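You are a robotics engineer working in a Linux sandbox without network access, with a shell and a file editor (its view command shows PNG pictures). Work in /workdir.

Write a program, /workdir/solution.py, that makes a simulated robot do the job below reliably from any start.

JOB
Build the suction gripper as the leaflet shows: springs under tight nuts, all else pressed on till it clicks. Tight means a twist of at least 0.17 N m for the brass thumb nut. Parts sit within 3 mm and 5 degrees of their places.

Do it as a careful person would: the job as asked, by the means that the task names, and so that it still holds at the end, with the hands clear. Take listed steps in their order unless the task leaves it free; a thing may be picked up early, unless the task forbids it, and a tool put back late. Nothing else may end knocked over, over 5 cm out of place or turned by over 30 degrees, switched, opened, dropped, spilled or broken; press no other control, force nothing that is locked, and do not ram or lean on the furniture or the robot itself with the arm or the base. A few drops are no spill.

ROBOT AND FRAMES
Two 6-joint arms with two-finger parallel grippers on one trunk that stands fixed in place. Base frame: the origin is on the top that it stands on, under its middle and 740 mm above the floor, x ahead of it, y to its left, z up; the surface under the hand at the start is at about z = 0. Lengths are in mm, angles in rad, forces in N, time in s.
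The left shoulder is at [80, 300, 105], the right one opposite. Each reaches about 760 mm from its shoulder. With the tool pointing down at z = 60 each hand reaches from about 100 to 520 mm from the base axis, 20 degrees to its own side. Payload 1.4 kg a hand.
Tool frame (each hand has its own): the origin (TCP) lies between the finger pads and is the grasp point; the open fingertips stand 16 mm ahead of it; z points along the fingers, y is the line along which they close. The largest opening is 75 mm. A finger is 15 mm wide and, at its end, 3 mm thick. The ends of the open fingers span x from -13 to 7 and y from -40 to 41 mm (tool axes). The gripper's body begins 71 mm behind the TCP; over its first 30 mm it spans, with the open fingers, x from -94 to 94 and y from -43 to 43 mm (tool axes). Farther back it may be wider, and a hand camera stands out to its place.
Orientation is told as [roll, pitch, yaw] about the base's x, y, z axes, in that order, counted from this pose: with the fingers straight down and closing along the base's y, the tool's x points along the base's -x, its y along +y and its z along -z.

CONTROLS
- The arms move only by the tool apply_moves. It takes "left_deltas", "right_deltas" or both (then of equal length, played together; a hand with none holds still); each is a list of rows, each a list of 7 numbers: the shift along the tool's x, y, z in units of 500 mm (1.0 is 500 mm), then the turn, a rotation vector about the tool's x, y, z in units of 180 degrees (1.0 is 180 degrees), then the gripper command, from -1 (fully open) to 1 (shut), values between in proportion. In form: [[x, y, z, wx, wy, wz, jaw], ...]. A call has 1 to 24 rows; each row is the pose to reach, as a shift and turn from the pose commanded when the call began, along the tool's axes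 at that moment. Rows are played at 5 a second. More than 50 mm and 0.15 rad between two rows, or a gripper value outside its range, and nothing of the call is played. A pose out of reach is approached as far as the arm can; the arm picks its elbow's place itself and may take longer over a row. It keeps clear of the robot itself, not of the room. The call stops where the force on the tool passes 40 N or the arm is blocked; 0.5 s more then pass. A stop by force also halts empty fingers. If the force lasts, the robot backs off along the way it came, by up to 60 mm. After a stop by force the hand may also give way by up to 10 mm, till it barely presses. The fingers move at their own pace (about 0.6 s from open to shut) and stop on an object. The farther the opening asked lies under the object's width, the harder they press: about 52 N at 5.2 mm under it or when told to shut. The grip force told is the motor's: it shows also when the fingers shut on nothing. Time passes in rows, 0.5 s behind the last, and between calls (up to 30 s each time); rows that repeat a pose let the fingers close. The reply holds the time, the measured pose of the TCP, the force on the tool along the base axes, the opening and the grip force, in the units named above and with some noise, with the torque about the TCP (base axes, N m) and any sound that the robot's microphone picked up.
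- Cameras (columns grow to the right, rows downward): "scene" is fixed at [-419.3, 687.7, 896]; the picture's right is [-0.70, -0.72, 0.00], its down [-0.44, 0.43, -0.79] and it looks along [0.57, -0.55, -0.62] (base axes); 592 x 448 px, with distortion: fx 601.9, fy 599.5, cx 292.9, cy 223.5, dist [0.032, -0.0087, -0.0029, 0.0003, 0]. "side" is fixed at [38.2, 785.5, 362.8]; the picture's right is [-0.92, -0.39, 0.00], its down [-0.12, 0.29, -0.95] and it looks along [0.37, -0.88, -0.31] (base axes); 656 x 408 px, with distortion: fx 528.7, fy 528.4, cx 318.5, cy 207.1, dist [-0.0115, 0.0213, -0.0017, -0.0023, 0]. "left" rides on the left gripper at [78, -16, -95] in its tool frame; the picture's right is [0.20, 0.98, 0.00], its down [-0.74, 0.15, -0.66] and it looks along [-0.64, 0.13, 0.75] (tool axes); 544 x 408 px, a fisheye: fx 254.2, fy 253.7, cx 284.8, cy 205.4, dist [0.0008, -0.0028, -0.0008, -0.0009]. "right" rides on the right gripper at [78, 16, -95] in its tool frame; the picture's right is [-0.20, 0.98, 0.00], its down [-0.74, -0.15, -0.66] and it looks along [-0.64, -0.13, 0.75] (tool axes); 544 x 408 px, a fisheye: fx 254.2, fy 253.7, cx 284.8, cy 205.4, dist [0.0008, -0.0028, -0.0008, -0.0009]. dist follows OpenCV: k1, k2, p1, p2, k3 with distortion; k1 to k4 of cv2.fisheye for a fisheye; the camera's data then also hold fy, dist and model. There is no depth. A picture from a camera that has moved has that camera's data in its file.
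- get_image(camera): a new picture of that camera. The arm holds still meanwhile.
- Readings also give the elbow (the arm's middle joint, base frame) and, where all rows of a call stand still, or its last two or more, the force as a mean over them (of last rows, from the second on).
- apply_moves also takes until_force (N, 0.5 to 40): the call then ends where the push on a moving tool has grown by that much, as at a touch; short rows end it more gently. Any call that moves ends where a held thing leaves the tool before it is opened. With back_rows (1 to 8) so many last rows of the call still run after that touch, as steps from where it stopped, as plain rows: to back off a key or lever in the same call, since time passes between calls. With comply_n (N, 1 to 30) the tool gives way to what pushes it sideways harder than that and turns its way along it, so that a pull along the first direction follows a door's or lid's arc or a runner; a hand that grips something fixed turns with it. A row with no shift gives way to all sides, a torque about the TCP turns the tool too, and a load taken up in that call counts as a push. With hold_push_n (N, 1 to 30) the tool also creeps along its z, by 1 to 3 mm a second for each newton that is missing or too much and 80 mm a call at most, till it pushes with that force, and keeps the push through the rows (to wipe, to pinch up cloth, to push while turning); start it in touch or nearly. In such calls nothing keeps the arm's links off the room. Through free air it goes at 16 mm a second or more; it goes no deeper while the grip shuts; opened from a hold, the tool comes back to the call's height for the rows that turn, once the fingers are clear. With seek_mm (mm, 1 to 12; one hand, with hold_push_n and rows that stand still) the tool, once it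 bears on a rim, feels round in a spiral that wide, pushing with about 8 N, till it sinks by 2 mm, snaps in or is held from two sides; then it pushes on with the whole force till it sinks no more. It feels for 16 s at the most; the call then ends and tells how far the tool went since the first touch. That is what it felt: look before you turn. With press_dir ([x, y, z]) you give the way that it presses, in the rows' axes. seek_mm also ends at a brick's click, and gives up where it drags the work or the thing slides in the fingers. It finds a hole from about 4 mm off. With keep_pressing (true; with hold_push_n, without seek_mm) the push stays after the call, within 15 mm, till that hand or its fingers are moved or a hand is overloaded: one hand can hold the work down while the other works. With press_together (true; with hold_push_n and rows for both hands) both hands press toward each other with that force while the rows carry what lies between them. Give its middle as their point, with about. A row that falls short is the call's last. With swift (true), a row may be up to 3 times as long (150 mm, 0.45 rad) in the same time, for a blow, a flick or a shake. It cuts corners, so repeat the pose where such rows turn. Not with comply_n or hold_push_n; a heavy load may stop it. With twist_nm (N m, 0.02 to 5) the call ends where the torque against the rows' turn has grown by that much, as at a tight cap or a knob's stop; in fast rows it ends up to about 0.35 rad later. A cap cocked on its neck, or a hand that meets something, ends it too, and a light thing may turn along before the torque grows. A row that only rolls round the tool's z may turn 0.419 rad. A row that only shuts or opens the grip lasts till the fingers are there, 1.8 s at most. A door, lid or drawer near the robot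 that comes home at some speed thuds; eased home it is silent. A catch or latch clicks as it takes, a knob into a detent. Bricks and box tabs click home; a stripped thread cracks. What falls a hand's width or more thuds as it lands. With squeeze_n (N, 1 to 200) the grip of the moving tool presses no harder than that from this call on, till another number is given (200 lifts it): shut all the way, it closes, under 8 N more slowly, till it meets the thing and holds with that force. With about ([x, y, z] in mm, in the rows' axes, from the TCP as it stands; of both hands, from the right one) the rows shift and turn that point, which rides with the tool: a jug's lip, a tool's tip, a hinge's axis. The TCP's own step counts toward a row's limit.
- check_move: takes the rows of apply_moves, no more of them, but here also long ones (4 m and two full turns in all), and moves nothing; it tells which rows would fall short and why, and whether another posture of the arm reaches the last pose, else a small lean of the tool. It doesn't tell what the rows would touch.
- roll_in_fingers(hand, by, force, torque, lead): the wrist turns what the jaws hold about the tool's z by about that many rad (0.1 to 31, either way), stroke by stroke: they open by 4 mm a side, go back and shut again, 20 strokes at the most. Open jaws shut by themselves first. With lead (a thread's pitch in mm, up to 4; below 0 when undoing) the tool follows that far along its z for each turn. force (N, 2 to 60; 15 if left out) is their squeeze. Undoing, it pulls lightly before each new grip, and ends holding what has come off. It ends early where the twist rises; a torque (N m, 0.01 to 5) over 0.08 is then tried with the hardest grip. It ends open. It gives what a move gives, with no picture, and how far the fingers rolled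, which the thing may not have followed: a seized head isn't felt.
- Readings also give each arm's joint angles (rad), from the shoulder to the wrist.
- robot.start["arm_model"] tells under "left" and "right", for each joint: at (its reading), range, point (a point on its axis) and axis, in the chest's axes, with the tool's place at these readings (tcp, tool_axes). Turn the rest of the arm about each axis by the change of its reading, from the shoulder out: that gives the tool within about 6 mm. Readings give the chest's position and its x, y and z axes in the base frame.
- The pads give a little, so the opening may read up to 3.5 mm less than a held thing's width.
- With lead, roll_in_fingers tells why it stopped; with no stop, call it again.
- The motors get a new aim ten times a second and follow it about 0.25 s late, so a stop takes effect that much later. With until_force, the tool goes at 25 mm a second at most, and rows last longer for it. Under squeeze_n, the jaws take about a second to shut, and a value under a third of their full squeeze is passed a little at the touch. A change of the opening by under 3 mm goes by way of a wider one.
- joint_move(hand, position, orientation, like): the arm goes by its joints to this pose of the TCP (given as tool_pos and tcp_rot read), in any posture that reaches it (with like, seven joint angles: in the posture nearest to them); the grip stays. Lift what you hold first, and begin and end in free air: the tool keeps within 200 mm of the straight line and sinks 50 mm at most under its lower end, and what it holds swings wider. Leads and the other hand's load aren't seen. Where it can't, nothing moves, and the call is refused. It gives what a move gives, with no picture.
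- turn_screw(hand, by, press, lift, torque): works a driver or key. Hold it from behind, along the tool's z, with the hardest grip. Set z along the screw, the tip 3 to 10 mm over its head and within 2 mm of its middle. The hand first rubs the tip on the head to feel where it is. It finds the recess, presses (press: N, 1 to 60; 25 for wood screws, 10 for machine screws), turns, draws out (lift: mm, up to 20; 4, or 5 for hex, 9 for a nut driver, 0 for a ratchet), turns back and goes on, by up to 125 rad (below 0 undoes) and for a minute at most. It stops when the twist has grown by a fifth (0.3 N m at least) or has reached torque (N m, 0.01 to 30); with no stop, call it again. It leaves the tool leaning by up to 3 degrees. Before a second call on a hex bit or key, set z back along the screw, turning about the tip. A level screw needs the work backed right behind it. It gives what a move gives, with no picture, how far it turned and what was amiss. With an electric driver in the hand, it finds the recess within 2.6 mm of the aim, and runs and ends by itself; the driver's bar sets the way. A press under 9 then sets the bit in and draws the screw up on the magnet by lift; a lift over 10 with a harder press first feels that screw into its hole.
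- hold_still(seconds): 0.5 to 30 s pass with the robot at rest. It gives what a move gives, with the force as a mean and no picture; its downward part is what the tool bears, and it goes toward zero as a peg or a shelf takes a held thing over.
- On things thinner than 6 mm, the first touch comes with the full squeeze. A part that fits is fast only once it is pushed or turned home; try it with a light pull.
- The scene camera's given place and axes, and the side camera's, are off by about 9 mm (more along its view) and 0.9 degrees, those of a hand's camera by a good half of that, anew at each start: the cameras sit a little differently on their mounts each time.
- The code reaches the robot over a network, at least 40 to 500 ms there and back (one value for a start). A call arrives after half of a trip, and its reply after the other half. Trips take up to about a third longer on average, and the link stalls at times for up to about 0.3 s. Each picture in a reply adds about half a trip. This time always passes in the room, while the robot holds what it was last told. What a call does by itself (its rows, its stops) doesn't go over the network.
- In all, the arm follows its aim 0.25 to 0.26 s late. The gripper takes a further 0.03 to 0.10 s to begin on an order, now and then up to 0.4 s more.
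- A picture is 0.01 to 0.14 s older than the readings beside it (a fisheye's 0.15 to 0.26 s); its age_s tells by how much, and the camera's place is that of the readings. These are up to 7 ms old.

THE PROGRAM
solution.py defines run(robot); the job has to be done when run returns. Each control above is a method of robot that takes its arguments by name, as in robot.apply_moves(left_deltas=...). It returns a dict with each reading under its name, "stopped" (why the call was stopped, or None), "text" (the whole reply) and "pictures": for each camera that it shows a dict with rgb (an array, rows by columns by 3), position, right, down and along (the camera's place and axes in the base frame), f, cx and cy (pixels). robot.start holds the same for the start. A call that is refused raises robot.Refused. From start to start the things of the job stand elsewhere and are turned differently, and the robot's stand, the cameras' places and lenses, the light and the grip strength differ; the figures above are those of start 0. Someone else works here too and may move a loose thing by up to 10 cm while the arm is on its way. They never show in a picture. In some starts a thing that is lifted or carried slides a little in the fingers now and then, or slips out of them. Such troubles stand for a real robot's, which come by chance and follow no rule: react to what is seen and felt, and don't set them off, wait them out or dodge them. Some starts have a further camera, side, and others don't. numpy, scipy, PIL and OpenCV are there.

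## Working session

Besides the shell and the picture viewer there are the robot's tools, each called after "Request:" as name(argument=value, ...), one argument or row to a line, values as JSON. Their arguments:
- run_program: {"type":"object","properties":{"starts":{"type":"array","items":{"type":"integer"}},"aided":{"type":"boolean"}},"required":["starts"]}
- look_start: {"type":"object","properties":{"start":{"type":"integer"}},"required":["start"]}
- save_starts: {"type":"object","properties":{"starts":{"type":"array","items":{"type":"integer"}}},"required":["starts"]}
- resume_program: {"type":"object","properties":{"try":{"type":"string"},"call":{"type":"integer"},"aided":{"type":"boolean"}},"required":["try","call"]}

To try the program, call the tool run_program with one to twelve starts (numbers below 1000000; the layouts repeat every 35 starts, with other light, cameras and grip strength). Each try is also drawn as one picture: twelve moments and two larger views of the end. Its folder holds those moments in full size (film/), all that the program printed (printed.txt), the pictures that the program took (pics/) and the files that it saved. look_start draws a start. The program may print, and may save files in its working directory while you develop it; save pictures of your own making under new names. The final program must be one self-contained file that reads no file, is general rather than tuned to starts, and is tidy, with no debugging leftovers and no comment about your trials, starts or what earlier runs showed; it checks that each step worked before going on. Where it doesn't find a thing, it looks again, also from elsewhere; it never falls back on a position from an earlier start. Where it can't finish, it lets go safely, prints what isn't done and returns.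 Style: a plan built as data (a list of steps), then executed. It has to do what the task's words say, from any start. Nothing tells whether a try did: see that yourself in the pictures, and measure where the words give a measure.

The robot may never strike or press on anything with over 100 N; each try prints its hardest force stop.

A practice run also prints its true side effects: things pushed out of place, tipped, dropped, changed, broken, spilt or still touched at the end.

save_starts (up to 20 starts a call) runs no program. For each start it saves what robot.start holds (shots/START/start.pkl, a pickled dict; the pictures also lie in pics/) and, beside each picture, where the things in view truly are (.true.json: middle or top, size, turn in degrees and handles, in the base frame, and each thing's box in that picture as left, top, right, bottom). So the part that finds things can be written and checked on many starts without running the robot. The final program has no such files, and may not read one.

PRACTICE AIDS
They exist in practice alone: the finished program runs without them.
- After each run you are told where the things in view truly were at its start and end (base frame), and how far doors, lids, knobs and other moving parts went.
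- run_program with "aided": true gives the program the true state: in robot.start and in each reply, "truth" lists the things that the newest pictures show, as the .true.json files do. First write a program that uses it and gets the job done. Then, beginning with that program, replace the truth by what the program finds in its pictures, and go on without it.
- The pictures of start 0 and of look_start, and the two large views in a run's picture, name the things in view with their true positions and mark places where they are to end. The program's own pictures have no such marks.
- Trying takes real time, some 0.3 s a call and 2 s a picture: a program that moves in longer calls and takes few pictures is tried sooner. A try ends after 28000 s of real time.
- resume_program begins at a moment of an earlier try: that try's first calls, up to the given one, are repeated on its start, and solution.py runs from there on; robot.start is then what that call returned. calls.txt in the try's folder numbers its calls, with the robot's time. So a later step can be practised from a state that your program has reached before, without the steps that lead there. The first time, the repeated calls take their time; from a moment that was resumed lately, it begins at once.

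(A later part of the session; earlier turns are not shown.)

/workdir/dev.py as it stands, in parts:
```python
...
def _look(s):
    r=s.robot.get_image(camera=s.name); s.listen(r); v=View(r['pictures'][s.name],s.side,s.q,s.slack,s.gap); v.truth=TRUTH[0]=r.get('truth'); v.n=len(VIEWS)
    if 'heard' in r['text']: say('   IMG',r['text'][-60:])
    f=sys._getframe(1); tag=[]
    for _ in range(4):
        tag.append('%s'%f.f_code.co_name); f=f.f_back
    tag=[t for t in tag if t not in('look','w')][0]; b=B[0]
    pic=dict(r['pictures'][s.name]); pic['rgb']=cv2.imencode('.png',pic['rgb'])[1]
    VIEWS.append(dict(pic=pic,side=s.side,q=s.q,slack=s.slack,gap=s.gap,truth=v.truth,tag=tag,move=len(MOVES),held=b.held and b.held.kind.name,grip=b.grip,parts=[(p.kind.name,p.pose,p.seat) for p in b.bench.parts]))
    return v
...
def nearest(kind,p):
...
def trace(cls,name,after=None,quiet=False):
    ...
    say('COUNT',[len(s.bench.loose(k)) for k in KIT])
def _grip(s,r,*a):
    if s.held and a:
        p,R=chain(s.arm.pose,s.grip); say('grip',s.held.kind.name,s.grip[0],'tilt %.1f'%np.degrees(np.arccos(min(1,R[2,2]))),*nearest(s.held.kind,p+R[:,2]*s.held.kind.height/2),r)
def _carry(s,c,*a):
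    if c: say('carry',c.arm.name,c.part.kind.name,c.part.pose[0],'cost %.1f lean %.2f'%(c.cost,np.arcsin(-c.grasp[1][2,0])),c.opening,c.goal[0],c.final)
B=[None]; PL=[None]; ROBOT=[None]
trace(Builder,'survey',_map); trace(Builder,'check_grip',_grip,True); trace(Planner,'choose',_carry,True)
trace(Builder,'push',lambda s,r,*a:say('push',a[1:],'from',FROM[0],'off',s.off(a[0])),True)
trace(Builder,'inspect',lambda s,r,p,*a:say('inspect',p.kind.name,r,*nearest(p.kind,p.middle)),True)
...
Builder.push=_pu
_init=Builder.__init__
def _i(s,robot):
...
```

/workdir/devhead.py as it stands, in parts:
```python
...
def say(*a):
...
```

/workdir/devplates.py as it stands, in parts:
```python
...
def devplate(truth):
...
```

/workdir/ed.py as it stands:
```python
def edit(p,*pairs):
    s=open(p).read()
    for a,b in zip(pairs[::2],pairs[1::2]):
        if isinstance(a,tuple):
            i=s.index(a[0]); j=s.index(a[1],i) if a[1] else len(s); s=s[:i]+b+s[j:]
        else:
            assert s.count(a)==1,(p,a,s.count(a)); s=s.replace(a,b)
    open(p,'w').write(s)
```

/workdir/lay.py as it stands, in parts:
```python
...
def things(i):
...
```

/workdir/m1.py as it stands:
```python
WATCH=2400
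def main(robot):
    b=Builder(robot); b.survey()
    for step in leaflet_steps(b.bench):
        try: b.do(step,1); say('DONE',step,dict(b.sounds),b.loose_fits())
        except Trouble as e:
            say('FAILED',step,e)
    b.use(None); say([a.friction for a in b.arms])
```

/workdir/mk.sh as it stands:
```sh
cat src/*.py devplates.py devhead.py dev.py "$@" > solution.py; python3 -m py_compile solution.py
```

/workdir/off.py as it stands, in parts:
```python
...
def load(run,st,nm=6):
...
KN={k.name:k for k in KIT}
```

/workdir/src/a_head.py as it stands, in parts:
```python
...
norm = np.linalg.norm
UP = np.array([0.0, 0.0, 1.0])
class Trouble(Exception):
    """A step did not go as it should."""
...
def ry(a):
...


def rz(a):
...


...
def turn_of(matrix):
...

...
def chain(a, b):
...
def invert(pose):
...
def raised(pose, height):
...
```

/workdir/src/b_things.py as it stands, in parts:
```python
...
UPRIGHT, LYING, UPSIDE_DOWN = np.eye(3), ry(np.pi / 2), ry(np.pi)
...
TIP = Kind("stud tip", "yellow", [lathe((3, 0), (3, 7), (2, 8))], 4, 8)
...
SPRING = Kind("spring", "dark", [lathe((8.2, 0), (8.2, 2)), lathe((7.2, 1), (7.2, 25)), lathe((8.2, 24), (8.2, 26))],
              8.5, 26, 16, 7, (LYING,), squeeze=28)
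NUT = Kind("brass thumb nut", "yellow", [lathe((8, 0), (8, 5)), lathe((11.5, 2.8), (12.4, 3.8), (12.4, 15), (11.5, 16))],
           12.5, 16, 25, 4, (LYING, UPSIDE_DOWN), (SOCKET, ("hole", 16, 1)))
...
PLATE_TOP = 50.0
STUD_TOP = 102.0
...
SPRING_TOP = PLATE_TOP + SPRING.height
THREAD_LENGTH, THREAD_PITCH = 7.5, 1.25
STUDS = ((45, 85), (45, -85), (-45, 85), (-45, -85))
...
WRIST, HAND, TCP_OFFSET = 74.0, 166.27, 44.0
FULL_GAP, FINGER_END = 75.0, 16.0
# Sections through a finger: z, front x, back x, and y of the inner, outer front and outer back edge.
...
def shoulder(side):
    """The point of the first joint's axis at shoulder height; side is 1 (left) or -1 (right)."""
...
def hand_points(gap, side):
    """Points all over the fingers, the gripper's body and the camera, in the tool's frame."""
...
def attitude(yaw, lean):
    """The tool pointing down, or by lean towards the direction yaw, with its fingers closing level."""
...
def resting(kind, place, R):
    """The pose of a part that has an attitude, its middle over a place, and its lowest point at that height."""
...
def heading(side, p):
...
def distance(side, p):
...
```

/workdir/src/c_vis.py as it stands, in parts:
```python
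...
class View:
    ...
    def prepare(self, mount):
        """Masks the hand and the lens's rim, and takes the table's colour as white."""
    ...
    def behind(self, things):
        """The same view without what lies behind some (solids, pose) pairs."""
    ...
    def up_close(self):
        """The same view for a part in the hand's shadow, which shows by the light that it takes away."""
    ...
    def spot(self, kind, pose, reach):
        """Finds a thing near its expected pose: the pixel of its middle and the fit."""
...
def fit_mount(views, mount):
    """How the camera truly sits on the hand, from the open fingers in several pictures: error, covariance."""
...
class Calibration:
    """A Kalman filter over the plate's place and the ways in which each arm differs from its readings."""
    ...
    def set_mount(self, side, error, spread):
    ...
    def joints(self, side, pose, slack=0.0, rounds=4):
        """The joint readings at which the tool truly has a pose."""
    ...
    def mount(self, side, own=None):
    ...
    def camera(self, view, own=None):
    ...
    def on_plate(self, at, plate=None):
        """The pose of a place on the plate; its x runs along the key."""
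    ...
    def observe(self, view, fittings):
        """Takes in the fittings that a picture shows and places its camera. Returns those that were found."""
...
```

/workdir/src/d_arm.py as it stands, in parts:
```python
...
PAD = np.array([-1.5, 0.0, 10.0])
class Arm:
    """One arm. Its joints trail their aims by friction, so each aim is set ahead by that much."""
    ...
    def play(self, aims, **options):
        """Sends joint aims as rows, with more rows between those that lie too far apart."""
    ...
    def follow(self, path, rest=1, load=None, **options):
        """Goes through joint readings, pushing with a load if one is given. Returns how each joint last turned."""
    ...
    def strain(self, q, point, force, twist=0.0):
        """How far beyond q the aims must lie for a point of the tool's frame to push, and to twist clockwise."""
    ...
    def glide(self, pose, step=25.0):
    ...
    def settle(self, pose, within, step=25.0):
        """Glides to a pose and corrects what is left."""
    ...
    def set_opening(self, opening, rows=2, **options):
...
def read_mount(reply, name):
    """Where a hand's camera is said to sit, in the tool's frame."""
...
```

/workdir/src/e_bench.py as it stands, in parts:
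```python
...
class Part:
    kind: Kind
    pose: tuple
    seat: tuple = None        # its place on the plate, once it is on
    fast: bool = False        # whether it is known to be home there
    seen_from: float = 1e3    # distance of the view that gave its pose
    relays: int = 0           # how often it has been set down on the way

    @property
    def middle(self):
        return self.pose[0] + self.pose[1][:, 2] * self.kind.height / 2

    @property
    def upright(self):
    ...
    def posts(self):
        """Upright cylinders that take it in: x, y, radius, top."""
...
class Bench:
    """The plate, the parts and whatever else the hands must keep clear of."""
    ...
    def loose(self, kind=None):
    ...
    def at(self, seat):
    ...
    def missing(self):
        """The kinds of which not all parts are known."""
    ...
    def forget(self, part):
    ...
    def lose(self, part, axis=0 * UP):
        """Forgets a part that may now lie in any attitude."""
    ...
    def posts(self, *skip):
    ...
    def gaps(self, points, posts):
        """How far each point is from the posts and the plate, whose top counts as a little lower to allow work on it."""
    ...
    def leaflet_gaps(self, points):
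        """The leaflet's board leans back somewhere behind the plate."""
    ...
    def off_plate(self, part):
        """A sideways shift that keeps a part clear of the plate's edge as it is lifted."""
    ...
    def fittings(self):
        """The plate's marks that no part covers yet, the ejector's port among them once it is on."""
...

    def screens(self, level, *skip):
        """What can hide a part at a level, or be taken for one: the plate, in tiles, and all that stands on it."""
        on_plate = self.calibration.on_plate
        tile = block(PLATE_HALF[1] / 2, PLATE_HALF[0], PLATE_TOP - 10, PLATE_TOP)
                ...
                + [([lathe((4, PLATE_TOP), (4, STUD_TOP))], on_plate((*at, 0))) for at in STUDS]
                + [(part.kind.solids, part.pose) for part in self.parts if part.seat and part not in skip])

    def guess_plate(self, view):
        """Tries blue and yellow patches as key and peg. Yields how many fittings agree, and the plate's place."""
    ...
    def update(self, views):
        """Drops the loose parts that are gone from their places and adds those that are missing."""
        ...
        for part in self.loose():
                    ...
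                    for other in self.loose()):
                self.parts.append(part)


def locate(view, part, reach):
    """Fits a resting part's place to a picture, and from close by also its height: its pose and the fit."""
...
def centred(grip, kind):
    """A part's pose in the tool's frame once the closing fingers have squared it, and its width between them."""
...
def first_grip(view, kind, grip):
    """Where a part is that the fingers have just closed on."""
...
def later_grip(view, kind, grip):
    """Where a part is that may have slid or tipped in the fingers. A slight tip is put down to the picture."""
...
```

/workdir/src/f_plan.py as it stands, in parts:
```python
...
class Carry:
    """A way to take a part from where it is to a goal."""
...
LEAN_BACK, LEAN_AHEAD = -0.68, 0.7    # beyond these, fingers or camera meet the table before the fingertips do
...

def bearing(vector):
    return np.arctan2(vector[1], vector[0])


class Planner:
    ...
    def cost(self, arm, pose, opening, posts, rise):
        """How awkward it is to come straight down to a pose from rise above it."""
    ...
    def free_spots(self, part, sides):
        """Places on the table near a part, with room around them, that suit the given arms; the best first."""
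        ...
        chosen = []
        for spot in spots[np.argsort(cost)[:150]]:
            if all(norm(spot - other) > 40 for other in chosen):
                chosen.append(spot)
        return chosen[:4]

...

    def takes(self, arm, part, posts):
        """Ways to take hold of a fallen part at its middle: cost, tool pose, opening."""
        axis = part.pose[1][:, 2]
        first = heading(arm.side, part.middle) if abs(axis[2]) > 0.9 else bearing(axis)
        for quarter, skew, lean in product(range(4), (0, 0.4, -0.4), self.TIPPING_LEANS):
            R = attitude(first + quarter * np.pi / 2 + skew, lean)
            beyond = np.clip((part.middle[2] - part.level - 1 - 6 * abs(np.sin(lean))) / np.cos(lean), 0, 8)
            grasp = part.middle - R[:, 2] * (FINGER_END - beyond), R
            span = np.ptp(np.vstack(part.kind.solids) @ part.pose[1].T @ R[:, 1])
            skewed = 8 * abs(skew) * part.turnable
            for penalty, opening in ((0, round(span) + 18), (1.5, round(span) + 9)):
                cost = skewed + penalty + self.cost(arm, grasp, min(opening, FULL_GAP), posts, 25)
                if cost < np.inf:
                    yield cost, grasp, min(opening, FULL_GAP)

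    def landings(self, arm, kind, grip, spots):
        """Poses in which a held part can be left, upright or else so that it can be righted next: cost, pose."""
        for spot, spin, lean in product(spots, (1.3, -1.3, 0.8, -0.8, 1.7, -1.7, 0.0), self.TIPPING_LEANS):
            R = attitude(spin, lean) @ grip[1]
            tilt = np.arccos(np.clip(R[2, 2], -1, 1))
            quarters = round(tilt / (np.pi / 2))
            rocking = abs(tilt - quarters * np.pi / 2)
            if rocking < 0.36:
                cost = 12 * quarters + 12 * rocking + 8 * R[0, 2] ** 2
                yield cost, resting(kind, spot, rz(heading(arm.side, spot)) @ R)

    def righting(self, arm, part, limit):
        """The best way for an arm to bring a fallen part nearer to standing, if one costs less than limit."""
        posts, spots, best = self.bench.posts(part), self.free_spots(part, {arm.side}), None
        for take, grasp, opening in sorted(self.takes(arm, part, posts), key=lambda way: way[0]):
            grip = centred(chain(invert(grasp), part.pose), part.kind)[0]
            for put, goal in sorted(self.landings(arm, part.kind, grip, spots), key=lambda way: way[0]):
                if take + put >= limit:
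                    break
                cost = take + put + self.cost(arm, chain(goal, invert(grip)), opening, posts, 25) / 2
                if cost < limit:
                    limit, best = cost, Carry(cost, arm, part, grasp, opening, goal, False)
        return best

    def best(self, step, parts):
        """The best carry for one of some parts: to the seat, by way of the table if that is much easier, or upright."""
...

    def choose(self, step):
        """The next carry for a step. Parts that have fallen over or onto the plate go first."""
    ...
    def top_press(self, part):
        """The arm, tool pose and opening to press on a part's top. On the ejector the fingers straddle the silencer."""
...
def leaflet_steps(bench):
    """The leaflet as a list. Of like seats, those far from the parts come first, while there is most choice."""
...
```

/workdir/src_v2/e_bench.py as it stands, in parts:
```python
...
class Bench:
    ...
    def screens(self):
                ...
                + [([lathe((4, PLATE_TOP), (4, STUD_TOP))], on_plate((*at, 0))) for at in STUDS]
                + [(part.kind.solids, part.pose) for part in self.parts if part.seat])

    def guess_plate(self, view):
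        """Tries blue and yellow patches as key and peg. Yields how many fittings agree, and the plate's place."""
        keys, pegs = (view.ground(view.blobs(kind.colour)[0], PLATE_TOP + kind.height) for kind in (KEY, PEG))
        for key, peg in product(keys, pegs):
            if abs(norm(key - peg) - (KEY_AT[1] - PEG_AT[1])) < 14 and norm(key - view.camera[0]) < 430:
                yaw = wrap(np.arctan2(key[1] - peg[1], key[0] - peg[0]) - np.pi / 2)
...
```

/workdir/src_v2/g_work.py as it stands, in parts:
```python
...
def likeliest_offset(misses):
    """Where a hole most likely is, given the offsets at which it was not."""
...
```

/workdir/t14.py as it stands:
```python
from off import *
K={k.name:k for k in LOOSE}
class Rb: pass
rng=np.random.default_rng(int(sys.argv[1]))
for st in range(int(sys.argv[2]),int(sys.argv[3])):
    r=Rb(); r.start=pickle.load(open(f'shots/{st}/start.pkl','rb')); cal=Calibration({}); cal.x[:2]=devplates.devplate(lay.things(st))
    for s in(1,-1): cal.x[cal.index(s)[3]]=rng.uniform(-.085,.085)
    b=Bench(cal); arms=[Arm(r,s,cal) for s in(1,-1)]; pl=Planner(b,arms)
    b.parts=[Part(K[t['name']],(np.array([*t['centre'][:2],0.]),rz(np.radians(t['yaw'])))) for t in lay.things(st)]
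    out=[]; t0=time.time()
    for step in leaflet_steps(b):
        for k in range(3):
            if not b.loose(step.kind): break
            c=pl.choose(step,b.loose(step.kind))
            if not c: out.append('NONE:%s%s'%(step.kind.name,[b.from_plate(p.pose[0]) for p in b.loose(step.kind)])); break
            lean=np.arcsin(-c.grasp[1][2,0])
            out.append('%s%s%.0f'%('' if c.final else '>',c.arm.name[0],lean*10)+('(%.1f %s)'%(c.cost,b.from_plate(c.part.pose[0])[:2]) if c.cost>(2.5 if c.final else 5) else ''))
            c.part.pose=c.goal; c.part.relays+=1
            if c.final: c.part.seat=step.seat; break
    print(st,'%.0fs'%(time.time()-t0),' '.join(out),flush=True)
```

```bash
cd /workdir; python3 - <<'E'
from ed import edit
edit('src/e_bench.py',
'''    seen_from: float = 1e3 ''','''    sure: bool = True         # whether its attitude is beyond doubt
    seen_from: float = 1e3 ''',
'''                self.parts.append(part)''','''                part.sure = part.kind not in self.upset
                self.parts.append(part)''')
edit('src/b_things.py','FULL_GAP, FINGER_END = 75.0, 16.0','FULL_GAP, EMPTY_GAP, FINGER_END = 75.0, 9.5, 16.0',
'THREAD_LENGTH, THREAD_PITCH = 7.5, 1.25','THREAD_LENGTH, THREAD_PITCH, TIGHT = 7.5, 1.25, 0.17')
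open('src/g_work.py','w').write('''# ---------------------------------------------------------------- where to look from

# Heading towards the middle of the bench, distance from the arm's base, height.
SURVEY = ((-0.15, 380, 180), (0.45, 380, 180), (1.0, 380, 180), (1.15, 190, 175), (0.1, 190, 175),
          (-0.95, 190, 175), (-0.7, 380, 180))
FAR_SURVEY = ((-0.9, 445, 165), (-0.4, 445, 165), (0.1, 445, 165), (0.6, 445, 165), (1.0, 445, 165),
              (1.35, 230, 175, 1.2), (-1.5, 250, 175))
PARKED = (-0.7, 250, 175)
# Forward and sideways of the plate's middle, height, spin.
OVER_PLATE = ((-10, 30, 165, -1.2), (20, -40, 165, -0.4), (-60, 30, 165, 0), (30, 20, 165, 0.4), (-10, -30, 165, 1.2))


def lookout(side, inward, far, height, spin_inward=0.0):
    outward = rz(-side * inward)
    return shoulder(side) * (1, 1, 0) + outward @ (far, 0, height), outward @ attitude(-side * spin_inward, 0)


def overlook(side, target, ahead, aside, height, spin):
    """A pose over a place, as far as the arm reaches."""
    p = target + rz(heading(side, target)) @ (ahead, aside, 0)
    return lookout(side, -side * heading(side, p), np.clip(distance(side, p), 180, 460), height, -side * spin)


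def circle(side, target, bench):
    """Poses that show a place from several sides, each as low as there is room for."""
    for spin in (-1.6, -0.8, 0, 0.8, 1.6):
        for height in (75, 100, 125, 150, 175):
            p, R = overlook(side, target, -40 * np.cos(spin), -40 * np.sin(spin), height, spin)
            points = hand_points(FULL_GAP, side) @ R.T + p
            if min(bench.gaps(points, bench.posts()).min() - 18, bench.leaflet_gaps(points).min()) > 0:
                yield p, R
                break


# ---------------------------------------------------------------- the work

class Builder:
    ATTEMPTS = 14

    def __init__(self, robot):
        self.calibration = Calibration({1: read_mount(robot.start, "left"), -1: read_mount(robot.start, "right")})
        self.bench = Bench(self.calibration)
        self.sounds = Counter()
        self.arms = [Arm(robot, side, self.calibration, self.sounds) for side in (1, -1)]
        self.planner = Planner(self.bench, self.arms)
        self.arm = None       # the one at work
        self.held = None      # the part in its fingers
        self.grip = None      # that part's pose in the tool's frame
        self.goal = None      # the pose that it is being taken to
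        self.refuge = None    # the pose in which to leave it if that fails

    # ------------------------------------------------------------ moving

    def use(self, arm):
        """Parks the arm that is at work, unless it is the one to go on with."""
        if self.arm not in (None, arm):
            self.travel(lookout(self.arm.side, *PARKED))
        self.arm = arm

    def safe_height(self):
        return max(self.bench.top + (46 if self.held else 30), 145)

    def travel(self, pose):
        self.arm.travel(pose, self.safe_height())

    def rise(self):
        self.arm.glide(raised(self.arm.pose, max(self.safe_height() - self.arm.pose[0][2], 0)), 15)

    # ------------------------------------------------------------ looking

    def take_in(self, view):
        """Places a picture's camera, correcting the calibration by the fittings in view."""
        view.prepare(self.calibration.mount(view.side))
        view.camera = self.calibration.camera(view)
        screens = [(self.held.kind.solids, chain(self.arm.pose, self.grip))] if self.held else []
        self.calibration.observe(view.behind(screens), self.bench.fittings())
        view.camera = self.calibration.camera(view)
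        return view

    def look(self):
        return self.take_in(self.arm.look())

    def pictures(self, arm, poses):
        """Takes a picture from each of some poses, or from as near to it as the arm gets."""
        self.use(arm)
        for pose in poses:
            arm.opening = FULL_GAP
            with suppress(Stopped):
                self.travel(pose)
            yield arm.look()

    def look_from(self, arm, poses):
        return [self.take_in(view) for view in self.pictures(arm, poses)]

    def over_plate(self, arm):
        return [overlook(arm.side, self.calibration.on_plate((0, 0, 0))[0], *place) for place in OVER_PLATE]

    def survey(self):
        """Finds the cameras' mounts, the plate, the arms' errors and the loose parts."""
        views = []
        for arm in self.arms:
            own = list(self.pictures(arm, [lookout(arm.side, *place) for place in SURVEY]))
            self.calibration.set_mount(arm.side, *fit_mount(own, self.calibration.mounts[arm.side]))
            views += own
        self.find_plate(views)
        for view in views:
            self.take_in(view)
        for arm in reversed(self.arms):
            views += self.look_from(arm, self.over_plate(arm))
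        for view in views:
            view.camera = self.calibration.camera(view)
        self.bench.update(views)

    def find_plate(self, views):
        for far, inward, arm in product((300, 400), (0.7, 0.2, 1.0, 0.45), self.arms):
            guesses = []
            for view in views:
                view.prepare(self.calibration.mount(view.side))
                view.camera = self.calibration.camera(view)
                guesses += self.bench.guess_plate(view)
            agreeing, place = max(guesses, key=lambda guess: guess[0], default=(0, None))
            if agreeing >= 5:
                self.calibration.x[:3] = place
                return
            views = list(self.pictures(arm, [lookout(arm.side, inward, far, 165)]))
        raise Trouble("the gripper plate was not found")

    def study(self, kind, place):
        """Looks at a place from several sides, and judges afresh how a part there lies."""
        for part in self.bench.loose(kind):
            if not part.sure:
                self.bench.forget(part)
        arm = min(self.arms, key=lambda arm: distance(arm.side, place) - 60 * (arm is self.arm))
        self.bench.update(self.look_from(arm, circle(arm.side, place, self.bench)))
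        for part in self.bench.loose(kind):
            part.sure |= norm((part.middle - place)[:2]) < 50

    def search(self, kind):
        """Looks round, beginning under the hand, until all parts of a kind are known."""
        if kind in self.bench.missing():
            self.study(kind, self.arm.pose[0])
        arms = sorted(self.arms, key=lambda arm: arm is not self.arm)
        rounds = ([(arm, [lookout(arm.side, *place) for place in SURVEY]) for arm in arms]
                  + [(arm, self.over_plate(arm)) for arm in reversed(arms)]
                  + [(arm, [lookout(arm.side, *place) for place in FAR_SURVEY]) for arm in arms])
        for count, (arm, poses) in enumerate(rounds if self.bench.loose(kind) else rounds * 2):
            for part in self.bench.loose(kind):
                if not part.sure:
                    self.study(kind, part.middle)
            if kind not in self.bench.missing():
                return
            if count >= len(arms):
                self.bench.upset.setdefault(kind, UP)
            self.bench.update(self.look_from(arm, poses))
        if not self.bench.loose(kind):
            raise Trouble(f"no {kind.name} was found")

    def is_seen(self, part, views):
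        """Whether one of some pictures shows a part at its pose."""
        for view in views:
            fit = view.behind(self.bench.screens(PLATE_TOP, part, view)).spot(part.kind, part.pose, 8)[1]
            if fit.visible > 0.4 and fit.support > 0.45:
                return True
        return False

    def all_round(self, part):
        """Pictures of a part, from here and then, as far as they are asked for, from other sides."""
        yield self.look()
        for view in self.pictures(self.arm, circle(self.arm.side, part.middle, self.bench)):
            yield self.take_in(view)

    # ------------------------------------------------------------ picking up and setting down

    def approach(self, carry):
        """Brings the open fingers round a part, correcting its place by two looks on the way."""
        arm, part = carry.arm, carry.part
        grasp = chain(invert(part.pose), carry.grasp)
        self.use(arm)
        arm.opening = carry.opening
        self.travel(raised(carry.grasp, 58))
        self.bench.update([self.look()])
        if part not in self.bench.parts:
            raise Trouble(f"the {part.kind.name} is no longer where it was")
        if self.planner.cost(arm, chain(part.pose, grasp), carry.opening, self.bench.posts(part), 0) == np.inf:
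            raise Trouble(f"there is less room round the {part.kind.name} than it seemed")
        fingertips = carry.grasp[0] + FINGER_END * carry.grasp[1][:, 2]
        arm.settle(raised(chain(part.pose, grasp), part.top - fingertips[2] + 7), 2.5)
        pose, fit = locate(self.look().behind(self.bench.screens(part.level)).up_close(), part, 12)
        if fit.visible > 0.5 and fit.support < 0.35:
            self.bench.forget(part)
            raise Trouble(f"the {part.kind.name} does not show between the fingers")
        if fit.support > 0.45:
            part.pose = pose
        arm.settle(chain(part.pose, grasp), 1.8, 10)

    def pick(self, carry):
        arm, part = carry.arm, carry.part
        self.planner.failed.append(carry.grasp)
        self.approach(carry)
        arm.set_opening(0, 5, squeeze_n=part.kind.squeeze)
        grip, width = centred(chain(invert(arm.pose), part.pose), part.kind)
        if not width - 7 < arm.gap < width + 3:
            self.bench.lose(part, part.pose[1][:, 2])
            self.bench.mirages += [part.middle] * (arm.gap < 3)
            raise Trouble(f"the fingers closed to {arm.gap} mm on the {part.kind.name}")
        self.planner.failed.pop()
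        self.held, self.grip, self.goal = part, grip, carry.goal
        self.refuge = part.pose if carry.final else carry.goal
        self.grip = first_grip(self.look().behind(self.bench.screens(part.level)).up_close(), part.kind, grip)
        p, R = arm.pose
        arm.glide((p + 30 * UP + self.bench.off_plate(part), R), 10)

    def check_held(self):
        if self.arm.gap < EMPTY_GAP:
            raise Trouble(f"the {self.held.kind.name} has slipped out of the fingers")

    def check_grip(self):
        """Checks that the part is still between the fingers, and where."""
        self.check_held()
        self.grip = later_grip(self.look().up_close(), self.held.kind, self.grip)

    def release(self):
        self.held = None
        self.arm.play([self.arm.q])
        self.arm.set_opening(max(min(self.arm.gap + 15, FULL_GAP) * (self.arm.opening == 0), self.arm.opening))

    def landing(self):
        """The tool's pose that rests the held part at its goal, as nearly so as the hand can lean."""
        kind, (p, R) = self.held.kind, self.goal
        place = (*(p + R[:, 2] * kind.height / 2)[:2], p[2] + (np.vstack(kind.solids) @ R[2]).min())
        tool = R @ self.grip[1].T
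        lean = np.arctan2(-tool[2, 0], -tool[2, 2])
        tool = tool @ ry(lean - np.clip(lean, LEAN_BACK, max(Planner.LEANS)))
        return chain(resting(kind, np.array(place), tool @ self.grip[1]), invert(self.grip))

    def set_down(self):
        part = self.held
        self.travel(raised(self.landing(), 25))
        self.check_grip()
        self.arm.glide(raised(self.landing(), -3), 8)
        self.release()
        self.bench.upset[part.kind] = self.goal[1][:, 2]
        if not part.upright:
            self.bench.forget(part)
        part.pose, part.seen_from = self.goal, Part.seen_from
        part.relays += 1

    # ------------------------------------------------------------ putting parts on

    def holding(self, height, offset=(0, 0)):
        """The tool's pose that has the held part at some height over its goal."""
        return chain((self.goal[0] + (*offset, height), self.goal[1]), invert(self.grip))

    def off(self):
        """Where the held part is, counted from its goal."""
        return chain(self.arm.pose, self.grip)[0] - self.goal[0]

    def take_aim(self, step):
        """Looks at the held part over its pin. Returns by how much that changes where it is thought to be."""
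        before, attitude_before = self.off(), self.grip[1]
        self.check_grip()
        self.goal = self.calibration.on_plate(step.seat)[0], self.goal[1]
        pinch = chain(invert(self.grip), (FINGER_END * UP, UPRIGHT))[0][2]
        if abs(pinch - step.kind.pinch - 1) > 6.5 or norm(turn_of(attitude_before.T @ self.grip[1])) > 0.05:
            raise Trouble(f"the {step.kind.name} has shifted in the fingers")
        return (self.off() - before)[:2]

    def push(self, first, last, wiggle=0.0):
        """Presses the held part down with a growing force, wiggling it to help it over an edge."""
        off = self.off()
        q = self.arm.joints(self.holding(off[2] - 1, off[:2]))
        forces = [wiggle * np.sin(k * np.pi / 3) * rz(self.arm.reply["t"] + 0.26 * k)[:, 0] - force * UP
                  for k, force in enumerate(np.linspace(first, last, 13 if wiggle else 3))]
        self.arm.play([q + self.arm.strain(q, self.grip[0], force) for force in forces + forces[-1:] * 2])
        self.check_held()

    def has_sunk(self, landed, depth):
        """Whether the held part has gone down by some depth since it landed, and not by sliding off its pin."""
        off = self.off()
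        astray = norm((off - landed)[:2]) > 2.8 and norm(off[:2]) > 3.5
        return off[2] < landed[2] - depth and not astray

    def press(self, step, landed):
        """Presses the held part on, the harder the farther it sinks. Tells whether it has clicked."""
        for depth, forces in ((1.3, (9, 15)), (2.5, (10, 18, 3.0)), (6.0, (18, 26))):
            if self.sounds["snap"] == self.snaps and self.has_sunk(landed, depth):
                self.push(*forces)
        return self.sounds["snap"] > self.snaps

    def lower(self, step, landed):
        """Slides the held part down its stud, past the shoulder under the tip. Tells whether it is on."""
        past = TIP.height + 3.5
        for depth in (1.3, 4, 5, 5):
            if self.has_sunk(landed, depth) and not self.has_sunk(landed, past):
                self.push(3, 9, 3.5)
        is_on = self.has_sunk(landed, 5)
        if self.has_sunk(landed, past):
            self.arm.glide(self.holding(THREAD_LENGTH if step.kind is NUT else 2, self.off()[:2]), 7)
        return is_on

    def dab(self, step, go_on):
        """Dabs the held part around the top of its pin until go_on, which takes it from there, succeeds."""
        arm, misses, bias, top, doubtful = self.arm, [], np.zeros(2), step.pin, False
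        self.travel(self.holding(step.pin + 16))
        for count in range(26):
            if count % 6 == 0 or doubtful:
                if count:
                    arm.glide(self.holding(step.pin + 16, self.off()[:2]), 8)
                change = self.take_aim(step)
                misses, top = [miss + change for miss in misses], step.pin
            offset = likeliest_offset(misses)
            arm.follow([arm.joints(self.holding(top + height, offset - bias)) for height in (7, 7, 4, 1.5, -1)])
            landed = np.r_[self.off()[:2], top]
            bias += 0.3 * (landed[:2] - offset)
            self.push(3, 9, 2.2)
            if go_on(step, landed):
                return
            misses.append(landed[:2])
            doubtful, top = self.off()[2] < top - 4, max(step.pin, self.off()[2])
        raise Trouble(f"the {step.kind.name} did not go over its pin")

    def put_on(self, step):
        """Leaves the held part on its pin. One that slips out right over it may be on, too."""
        part, self.snaps = self.held, self.sounds["snap"]
        try:
            self.dab(step, self.press if step.fastening == "click" else self.lower)
        except Trouble:
            if self.sounds["snap"] == self.snaps and (self.arm.gap > EMPTY_GAP or norm(self.off()[:2]) > 5):
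                raise
        part.pose, part.seat = self.goal, step.seat
        self.release()

    # ------------------------------------------------------------ making parts fast

    def check_spring(self, spring):
        """Makes sure that a spring has slid down. One that is perched on its stud is to be taken again."""
        perched = Part(SPRING, raised(spring.pose, STUD_TOP - TIP.height - PLATE_TOP))
        for view in self.all_round(spring):
            if self.is_seen(spring, [view]):
                return
            if self.is_seen(perched, [view]):
                self.bench.parts.append(perched)
                break
        self.bench.lose(spring)
        raise Trouble("the spring is not down on its stud")

    def bears_twist(self, pose):
        """Grips a nut afresh and twists it. Tells whether it is tight, with a margin for the wrist's friction."""
        arm = self.arm
        self.release()
        arm.settle(pose, 1.5)
        arm.set_opening(0, 5, squeeze_n=50)
        for _ in range(3):
            arm.play([arm.q + arm.strain(arm.q, PAD, 0 * UP, 3.2 * TIGHT)] * 3)
            if arm.twist > 2 * TIGHT and arm.gap > NUT.width - 7:
                return True
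        return False

    def screw(self, nut):
        """Turns a nut down, stroke by stroke, until it is tight."""
        arm, poses = self.planner.stroke(nut)
        self.use(arm)
        arm.opening = NUT.width + 20
        self.travel(raised(poses[0], 30))
        self.look()
        arm.glide(poses[0], 10)
        stroke = np.array([arm.joints(pose) for pose in poses])
        whole_turn = 2 * np.pi * THREAD_LENGTH / THREAD_PITCH
        for _ in range(int(2 * whole_turn / abs(stroke[0, 5] - stroke[-1, 5]))):
            try:
                arm.opening = 0
                arm.follow([*[arm.q] * 3, *stroke[1:]], 3, -2 * UP, swift=True, squeeze_n=32, twist_nm=TIGHT)
                stiff = arm.twist > TIGHT or arm.gap < EMPTY_GAP
            except Stopped:
                stiff = True
            if stiff and self.bears_twist(poses[len(poses) // 2]):
                self.release()
                return
            if arm.gap < EMPTY_GAP:
                self.bench.lose(nut)
                raise Trouble("the nut is not on its stud")
            arm.opening = NUT.width + 20
            arm.follow([arm.q, arm.q, *stroke[norm(stroke - arm.q, axis=1).argmin()::-1]], 1, swift=True)
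        raise Trouble("the nut did not come tight")

    def press_home(self, part):
        arm, pose, opening = self.planner.top_press(part)
        self.use(arm)
        self.travel(raised(pose, 50))
        if not self.is_seen(part, self.all_round(part)):
            self.bench.lose(part)
            raise Trouble(f"the {part.kind.name} has come off")
        arm.opening = opening
        self.travel(raised(pose, 25))
        arm.settle(raised(pose, 14), 1.5)
        arm.glide(pose, 5)
        arm.play([arm.q + arm.strain(arm.q, PAD, -force * UP) for force in (8, 14, 20, 24, 24, 24)])
        self.rise()

    def check_clicks(self, near):
        """Every pressed part must have clicked once more than it has popped. If not, presses on one after another."""
        pressed = [part for part in self.bench.parts if part.seat and part.kind not in (SPRING, NUT)]
        suspects = sorted(pressed, key=lambda part: (norm(np.subtract(part.seat, near)[:2]), part.seat[2]))
        while self.sounds["snap"] - self.sounds["pop"] < len(pressed):
            if not suspects:
                raise Trouble("a pressed part has not clicked home")
            self.press_home(suspects.pop(0))

    # ------------------------------------------------------------ working off the plan

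    def fetch(self, step):
        """Takes a part to a step's seat, or to where it can be taken there from."""
        carry = self.planner.choose(step)
        self.pick(carry)
        if carry.final:
            self.put_on(step)
        else:
            self.set_down()
        self.rise()

    def make_fast(self, step, part):
        if step.fastening == "slide":
            self.check_spring(part)
        if step.fastening == "screw":
            self.screw(part)
            self.rise()
        self.check_clicks(step.seat)
        part.fast = True

    def recover(self):
        """Gets the hand free and clear after trouble."""
        self.goal = self.refuge
        for _ in range(3):
            if self.held and self.arm.gap > EMPTY_GAP:
                with suppress(Trouble):
                    self.set_down()
        if self.held:
            self.bench.lose(self.held)
        for action in (self.release, self.release, self.rise):
            with suppress(Trouble):
                action()

    def undone(self, steps):
        return [step for step in steps if not (self.bench.at(step.seat) and self.bench.at(step.seat).fast)]

    def work_off(self, steps):
        """Always works on the first step that is not done, and gives up on one that has had its attempts."""
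        attempts = Counter()
        while self.undone(steps):
            step = self.undone(steps)[0]
            attempts[step] += 1
            if attempts[step] > self.ATTEMPTS:
                raise Trouble(f"the {step} would not go on")
            part = self.bench.at(step.seat)
            if not part:
                self.search(step.kind)
            try:
                if part:
                    self.make_fast(step, part)
                else:
                    self.fetch(step)
            except Trouble as trouble:
                print(f"Trying again, as {trouble}.")
                self.recover()


def run(robot):
    builder = Builder(robot)
    steps = leaflet_steps(builder.bench)
    try:
        builder.survey()
        steps = leaflet_steps(builder.bench)
        builder.work_off(steps)
        print("The gripper is built.")
    except Trouble as trouble:
        print(f"Giving up, as {trouble}.")
        for step in builder.undone(steps):
            print(f"Not done: the {step}.")
    with suppress(Trouble):
        builder.use(None)
''')
edit('src/g_work.py','''        self.refuge = None    # the pose in which to leave it if that fails
''','''        self.refuge = None    # the pose in which to leave it if that fails
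        self.snaps = 0        # how many clicks were heard before it was brought to its pin
''',
'''            fit = view.behind(self.bench.screens(PLATE_TOP, part, view)).spot(part.kind, part.pose, 8)[1]
''','''            fit = view.behind(self.bench.in_front(part, view)).spot(part.kind, part.pose, 8)[1]
''')
edit('src/e_bench.py','def screens(self, level, *skip):','def screens(self, level):',
'''if part.seat and part not in skip])
''','''if part.seat])

    def in_front(self, part, view):
        """The parts that are nearer to a camera than one of them."""
        far = norm(part.middle - view.camera[0])
        return [(other.kind.solids, other.pose) for other in self.parts if norm(other.middle - view.camera[0]) < far]
''')
E
```

```text
(no output)
```

```bash
cd /workdir; python3 - <<'E'
from ed import edit
edit('src/g_work.py',
('    def release(self):','    def landing('),'''    def release(self, width=0):
        """Relaxes the arm and opens the fingers, if they are shut, round what they hold or a given width."""
        arm, self.held = self.arm, None
        if arm.opening == 0:
            with suppress(Stopped):
                arm.play([arm.q])
            arm.set_opening(min(max(arm.gap, width) + 15, FULL_GAP))

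''',
'''        self.release()
        arm.settle(pose, 1.5)''','''        self.release(NUT.width + 5)
        arm.settle(pose, 1.5)''',
('        self.goal = self.refuge\n','    def undone('),'''        part, self.goal = self.held, self.refuge
        for _ in range(3):
            if self.held and self.arm.gap > EMPTY_GAP:
                with suppress(Trouble):
                    self.set_down()
        if part:
            self.bench.lose(part, 0 * UP if self.held else self.goal[1][:, 2])
        for action in (self.release, self.rise):
            with suppress(Trouble):
                action()

''','(75, 100, 125, 150, 175)','(85, 110, 135, 155, 175)')
edit('dev.py',
('def _grip(','def _carry('),'''def _grip(s,r,*a):
    if s.held:
        p,R=chain(s.arm.pose,s.grip); say('grip',s.held.kind.name,s.grip[0],'tilt %.1f'%np.degrees(np.arccos(min(1,R[2,2]))),*nearest(s.held.kind,p+R[:,2]*s.held.kind.height/2))
def _found(s,r,k,*a):
    for p in s.bench.loose(k):
        if k in s.bench.upset and (not a or norm((p.middle-a[0])[:2])<60): say('found',k.name,p.middle.round(),'axis',p.pose[1][:,2],p.sure,*nearest(k,p.middle))
''',
("trace(Builder,'push'","_init=Builder"),'''trace(Builder,'push',lambda s,r,*a:say('push',a,'from',FROM[0],'off',s.off()),True)
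trace(Builder,'is_seen',lambda s,r,p,*a:say('seen',p.kind.name,r,*nearest(p.kind,p.middle)),True)
trace(Builder,'make_fast',lambda s,r,st,p:say('DONE',st,dict(s.sounds)),True)
trace(Builder,'bears_twist',lambda s,r,*a:say('bears',r),True); trace(Builder,'study',_found)
for n in('fetch','pick','set_down','put_on','screw','press_home','recover'): trace(Builder,n)
FROM=[None]; _push=Builder.push
def _pu(s,*a):
    FROM[0]=s.off(); return _push(s,*a)
Builder.push=_pu
import builtins
def print(*a,**k):
    if not k: say('>> report',*a)
    builtins.print(*a,**k)
job=run
''',"if t not in('look','w')","if t not in('look','w','<listcomp>')")
open('m1.py','w').write('''WATCH=2700
main=job
''')
edit('t14.py','LOOSE','KIT','Arm(r,s,cal)','Arm(r,s,cal,Counter())','''            c=pl.choose(step,b.loose(step.kind))''','''            c=pl.best(step,b.loose(step.kind))''')
open('t30.py','w').write('''from off import *
class Rb: pass
rng=np.random.default_rng(int(sys.argv[1]))
for st in range(int(sys.argv[2]),int(sys.argv[3])):
    r=Rb(); r.start=pickle.load(open(f'shots/{st}/start.pkl','rb')); cal=Calibration({}); cal.x[:2]=devplates.devplate(lay.things(st))
    b=Bench(cal); arms=[Arm(r,s,cal,Counter()) for s in(1,-1)]; pl=Planner(b,arms)
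    b.parts=[Part(KN[t['name']],(np.array([*t['centre'][:2],0.]),rz(np.radians(t['yaw'])))) for t in lay.things(st)]
    out=[]; t0=time.time()
    for step in leaflet_steps(b):
        if not b.loose(step.kind): break
        p=b.loose(step.kind)[0]
        if rng.random()<.4:
            for _ in range(50):
                at=p.pose[0]+np.r_[rng.normal(0,60,2),0]
                if b.gaps(at[None],b.posts(p))[0]>25 and b.leaflet_gaps(at[None])[0]>0: break
            p.pose=resting(p.kind,at,rz(rng.uniform(0,7))@p.kind.falls[rng.integers(len(p.kind.falls))]); o=p.kind.name.split()[-1][:3]+'%d'%round(np.arccos(p.pose[1][2,2])/1.57)
            for k in range(5):
                c=pl.best(step,[p])
                if not c: o+=' NONE%s %.0f %.0f'%(p.middle[:2].round(),b.gaps(at[None],b.posts(p))[0],min(distance(s,at) for s in(1,-1))); break
                a=c.goal[1][:,2]; q=round(np.arccos(np.clip(a[2],-1,1))/1.57); want=[UP,a*(1,1,0),-UP][q]
                p.pose=resting(p.kind,Part(p.kind,c.goal).middle*(1,1,0),Rotation.align_vectors([want],[a])[0].as_matrix()@c.goal[1]); o+='>%d(%.0f)'%(q,c.cost)
                if q==0: break
            out.append(o)
        p.pose=cal.on_plate(step.seat); p.seat=step.seat
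    print(st,'%.0fs'%(time.time()-t0),' '.join(out),flush=True)
''')
E
(timeout 400 python3 t14.py 0 0 35 > /tmp/a.txt 2>&1 &) ; timeout 400 python3 t30.py 0 0 20; grep -c . /tmp/a.txt; grep -E "NONE|Error" /tmp/a.txt | cut -c1-300
```

```text
0 5s cap2>1(15)>0(8) spr1>1(12)>0(4) spr1>0(2) nut2>1(15)>0(7)
1 7s cap1>0(7) pro1>1(12)>0(3) spr1>0(2) spr1>0(2) nut1>0(9) nut2>1(20)>0(7) cup1>1(12)>0(2) cup1>1(12)>0(2)
2 2s cup1>1(13)>0(2) cup1>1(12)>0(2)
3 6s pro1>0(3) spr1>1(12)>0(2) nut1>1(12)>0(3) nut1>0(3) cup1>0(4) cup2>1(14)>0(11)
4 10s cap2>1(15)>0(4) sil2>1(15)>0(7) spr1>1(12)>0(2) spr1>0(2) spr1>1(12)>0(2) nut1>1(12)>0(6) nut1>1(12)>0(3) nut2>1(15)>0(3)
5 6s pro1>0(3) spr1>0(5) spr1>1(12)>0(4) nut2>1(14)>1(12)>1(12)>1(12)>1(12) nut1>0(3) cup1>1(12)>0(2)
6 4s pro1>0(5) spr1>0(2) nut1>1(15)>1(12)>1(12)>1(12)>1(12) nut1>0(3) cup1>0(6)
7 3s cap2>1(15)>0(3) eje1>0(2) pro1>0(7) cup1>0(2)
8 6s cap1>0(6) eje1>1(12)>0(4) pro1>1(12)>1(12)>0(5) spr1>0(2) nut2>1(14)>0(3)
9 6s cap2>1(15)>0(3) cap2>1(15)>0(4) sil1>0(5) pro1>0(4) spr1>0(2) nut2>1(14)>0(3) nut1>0(3)
10 4s cap1>0(3) cap2>1(15)>0(3) pro1>0(3) spr1>0(3) cup2>1(14)>0(2)
11 7s cap1>0(15) cap1>0(3) eje1>0(2) nut2>1(15)>0(4) nut1>0(4) nut2>1(14)>0(3) cup2>1(14)>1(12)>1(12)>1(12)>1(12)
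12 5s cap1>0(6) eje1>0(8) sil1>0(3) pro1>1(13)>0(2) spr1>0(9) spr1>0(2) nut1>0(7) cup1>0(9) cup1>0(2)
13 6s cap2>1(16)>0(6) cap2>1(15)>0(6) spr1>0(2) nut2>1(14)>0(3) nut1>0(4)
14 6s cap1>0(3) eje1>1(12)>0(2) spr1>0(5) nut1>0(8) nut2>1(14)>0(3) cup2>1(14)>0(2) cup1>1(16)>0(5)
15 6s cap2>1(16)>0(3) eje1>0(6) sil2>1(15)>0(3) nut1>1(12)>0(3) cup2>1(14)>0(2)
16 7s cap2>1(15)>0(4) sil1>0(6) spr1>1(15)>1(12)>0(11) spr1>0(2) nut1>0(11) nut1>0(7) cup2>1(14)>0(2)
17 8s cap1>0(4) eje1>0(6) spr1>0(2) spr1>0(5) spr1>0(3) nut1>0(3) nut1>0(3) cup1>1(12)>1(12)>1(12)>1(12)>1(12)
18 5s cap1>0(5) sil1>1(12)>0(2) nut2>1(15)>0(3) cup2>1(14)>1(12)>1(12)>1(12)>1(12)
19 7s pro1>0(6) spr1>1(12)>0(5) spr1>1(12)>0(2) nut2>1(14)>0(3) cup1>0(4) cup2>1(14)>0(6)
16
```

```bash
cd /workdir; python3 - <<'E'
from ed import edit
edit('src/f_plan.py',
'''def bearing(vector):''','''def tipping_pose(part, yaw, lean):
    """The tool's pose that holds a fallen part at its middle."""
    R = attitude(yaw, lean)
    beyond = np.clip((part.middle[2] - part.level - 1 - 6 * abs(np.sin(lean))) / np.cos(lean), 0, 8)
    return part.middle - R[:, 2] * (FINGER_END - beyond), R


def bearing(vector):''',
('    def takes(','    def best('),'''    def takes(self, arm, part, posts):
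        """Ways to take hold of a fallen part: cost, tool pose, opening."""
        axis = part.pose[1][:, 2]
        first = heading(arm.side, part.middle) if abs(axis[2]) > 0.9 else bearing(axis)
        for quarter, skew, lean in product(range(4), (0, 0.4, -0.4), self.TIPPING_LEANS):
            grasp = tipping_pose(part, first + quarter * np.pi / 2 + skew, lean)
            span = round(np.ptp(np.vstack(part.kind.solids) @ part.pose[1].T @ grasp[1][:, 1]))
            for penalty, opening in ((0, min(span + 18, FULL_GAP)), (1.5, min(span + 9, FULL_GAP))):
                cost = penalty + 12 * abs(skew) * part.turnable + self.cost(arm, grasp, opening, posts, 25)
                if cost < np.inf:
                    yield cost, grasp, opening

    def landings(self, arm, kind, grip, spots):
        """Poses in which a held part can be left, the nearer to upright the better: cost, pose."""
        for lean in self.TIPPING_LEANS:
            R = attitude(0, lean) @ grip[1]
            tilt = np.arccos(np.clip(R[2, 2], -1, 1))
            quarters = round(tilt / (np.pi / 2))
            rocking = abs(tilt - quarters * np.pi / 2)
            for spot, spin in product(spots * (rocking < 0.36), (1.3, -1.3, 0.8, -0.8, 1.7, -1.7, 0.0)):
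                yield 12 * (quarters + rocking), resting(kind, spot, rz(heading(arm.side, spot) + spin) @ R)

    def prospect(self, arm, part, posts):
        """How awkward it will be to take a part from a pose in such a way that it can be stood up."""
        if part.upright:
            return 0.0
        along = bearing(part.pose[1][:, 2])
        grasps = tipping_pose(part, along, LEAN_BACK), tipping_pose(part, along + np.pi, LEAN_AHEAD)
        return min(20, *(self.cost(arm, grasp, part.kind.width + 25, posts, 25) for grasp in grasps))

    def righting(self, arm, part, limit):
        """The best way for an arm to bring a fallen part nearer to standing, if one costs less than limit."""
        posts, spots, best = self.bench.posts(part), self.free_spots(part, {arm.side}), None
        for take, grasp, opening in sorted(self.takes(arm, part, posts), key=lambda way: way[0]):
            grip = centred(chain(invert(grasp), part.pose), part.kind)[0]
            for put, goal in self.landings(arm, part.kind, grip, spots):
                cost = take + put
                if cost < limit:
                    cost += self.cost(arm, chain(goal, invert(grip)), opening, posts, 25) / 2
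                if cost < limit:
                    cost += self.prospect(arm, Part(part.kind, goal), posts)
                if cost < limit:
                    limit, best = cost, Carry(cost, arm, part, grasp, opening, goal, False)
        return best

''',
'''        for spot in spots[np.argsort(cost)[:150]]:
            if all(norm(spot - other) > 40 for other in chosen):
                chosen.append(spot)
        return chosen[:4]''','''        for spot in spots[np.argsort(cost)[:150]]:
            if all(norm(spot - other) > 50 for other in chosen):
                chosen.append(spot)
        return chosen[:5]''','product(spots * (rocking < 0.36), (','product(spots if rocking < 0.36 else (), (')
E
timeout 500 python3 t30.py 0 0 20; grep -c . /tmp/a.txt; grep -E "NONE|Error" /tmp/a.txt | cut -c1-300
```

```text
0 3s cap2>1(15)>0(2) spr1>1(12)>0(2) spr1>0(2) nut2>1(14)>0(3)
1 6s cap1>0(9) pro1>1(12)>0(2) spr1>0(2) spr1>0(2) nut1>0(11) nut2>1(19)>0(3) cup1>1(12)>0(2) cup1>1(12)>0(2)
2 1s cup1>1(13)>0(2) cup1>1(12)>0(2)
3 5s pro1>0(3) spr1>1(12)>0(2) nut1>1(12)>0(3) nut1>0(3) cup1>0(2) cup2>1(14)>0(2)
4 9s cap2>1(15)>0(2) sil2>1(15)>0(2) spr1>1(12)>0(2) spr1>0(2) spr1>1(12)>0(2) nut1>1(12)>0(3) nut1>1(12)>0(3) nut2>1(15)>0(3)
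5 4s pro1>0(3) spr1>0(7) spr1>1(12)>0(2) nut2>1(14)>0(3) nut1>0(3) cup1>1(12)>0(2)
6 2s pro1>0(5) spr1>0(2) nut1>1(15)>0(3) nut1>0(3) cup1>0(7)
7 2s cap2>1(14)>0(2) eje1>0(2) pro1>0(9) cup1>0(2)
8 4s cap1>0(6) eje1>1(12)>0(2) pro1>1(12)>0(2) spr1>0(2) nut2>1(14)>0(3)
9 4s cap2>1(15)>0(2) cap2>1(15)>0(2) sil1>0(5) pro1>0(4) spr1>0(2) nut2>1(14)>0(3) nut1>0(3)
10 3s cap1>0(3) cap2>1(15)>0(2) pro1>0(3) spr1>0(3) cup2>1(14)>0(2)
11 4s cap1>0(16) cap1>0(3) eje1>0(2) nut2>1(15)>0(3) nut1>0(4) nut2>1(14)>0(3) cup2>1(14)>0(2)
12 4s cap1>0(8) eje1>0(10) sil1>0(3) pro1>1(13)>0(2) spr1>0(10) spr1>0(2) nut1>0(9) cup1>0(9) cup1>0(2)
13 4s cap2>1(15)>0(2) cap2>1(15)>0(2) spr1>0(2) nut2>1(14)>0(3) nut1>0(4)
14 5s cap1>0(3) eje1>1(12)>0(2) spr1>0(7) nut1>0(8) nut2>1(14)>0(3) cup2>1(14)>0(2) cup1>1(17)>0(2)
15 4s cap2>1(15)>0(2) eje1>0(8) sil2>1(15)>0(2) nut1>1(12)>0(3) cup2>1(14)>0(2)
16 4s cap2>1(14)>0(2) sil1>0(7) spr1>1(16)>0(2) spr1>0(2) nut1>1(12)>0(3) nut1>0(8) cup2>1(14)>0(2)
17 4s cap1>0(4) eje1>0(8) spr1>0(2) spr1>0(5) spr1>0(2) nut1>0(3) nut1>0(3) cup1>1(12)>0(2)
18 2s cap1>0(5) sil1>1(12)>0(2) nut2>1(15)>0(3) cup2>1(14)>0(2)
19 5s pro1>0(6) spr1>1(12)>0(2) spr1>1(12)>0(2) nut2>1(14)>0(3) cup1>0(4) cup2>1(14)>0(2)
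27
```

```bash
cd /workdir; pkill -f t14.py; sh mk.sh m1.py; python3 -m pyflakes solution.py 2>&1 | head
```

```text
python3.13: No module named pyflakes
```

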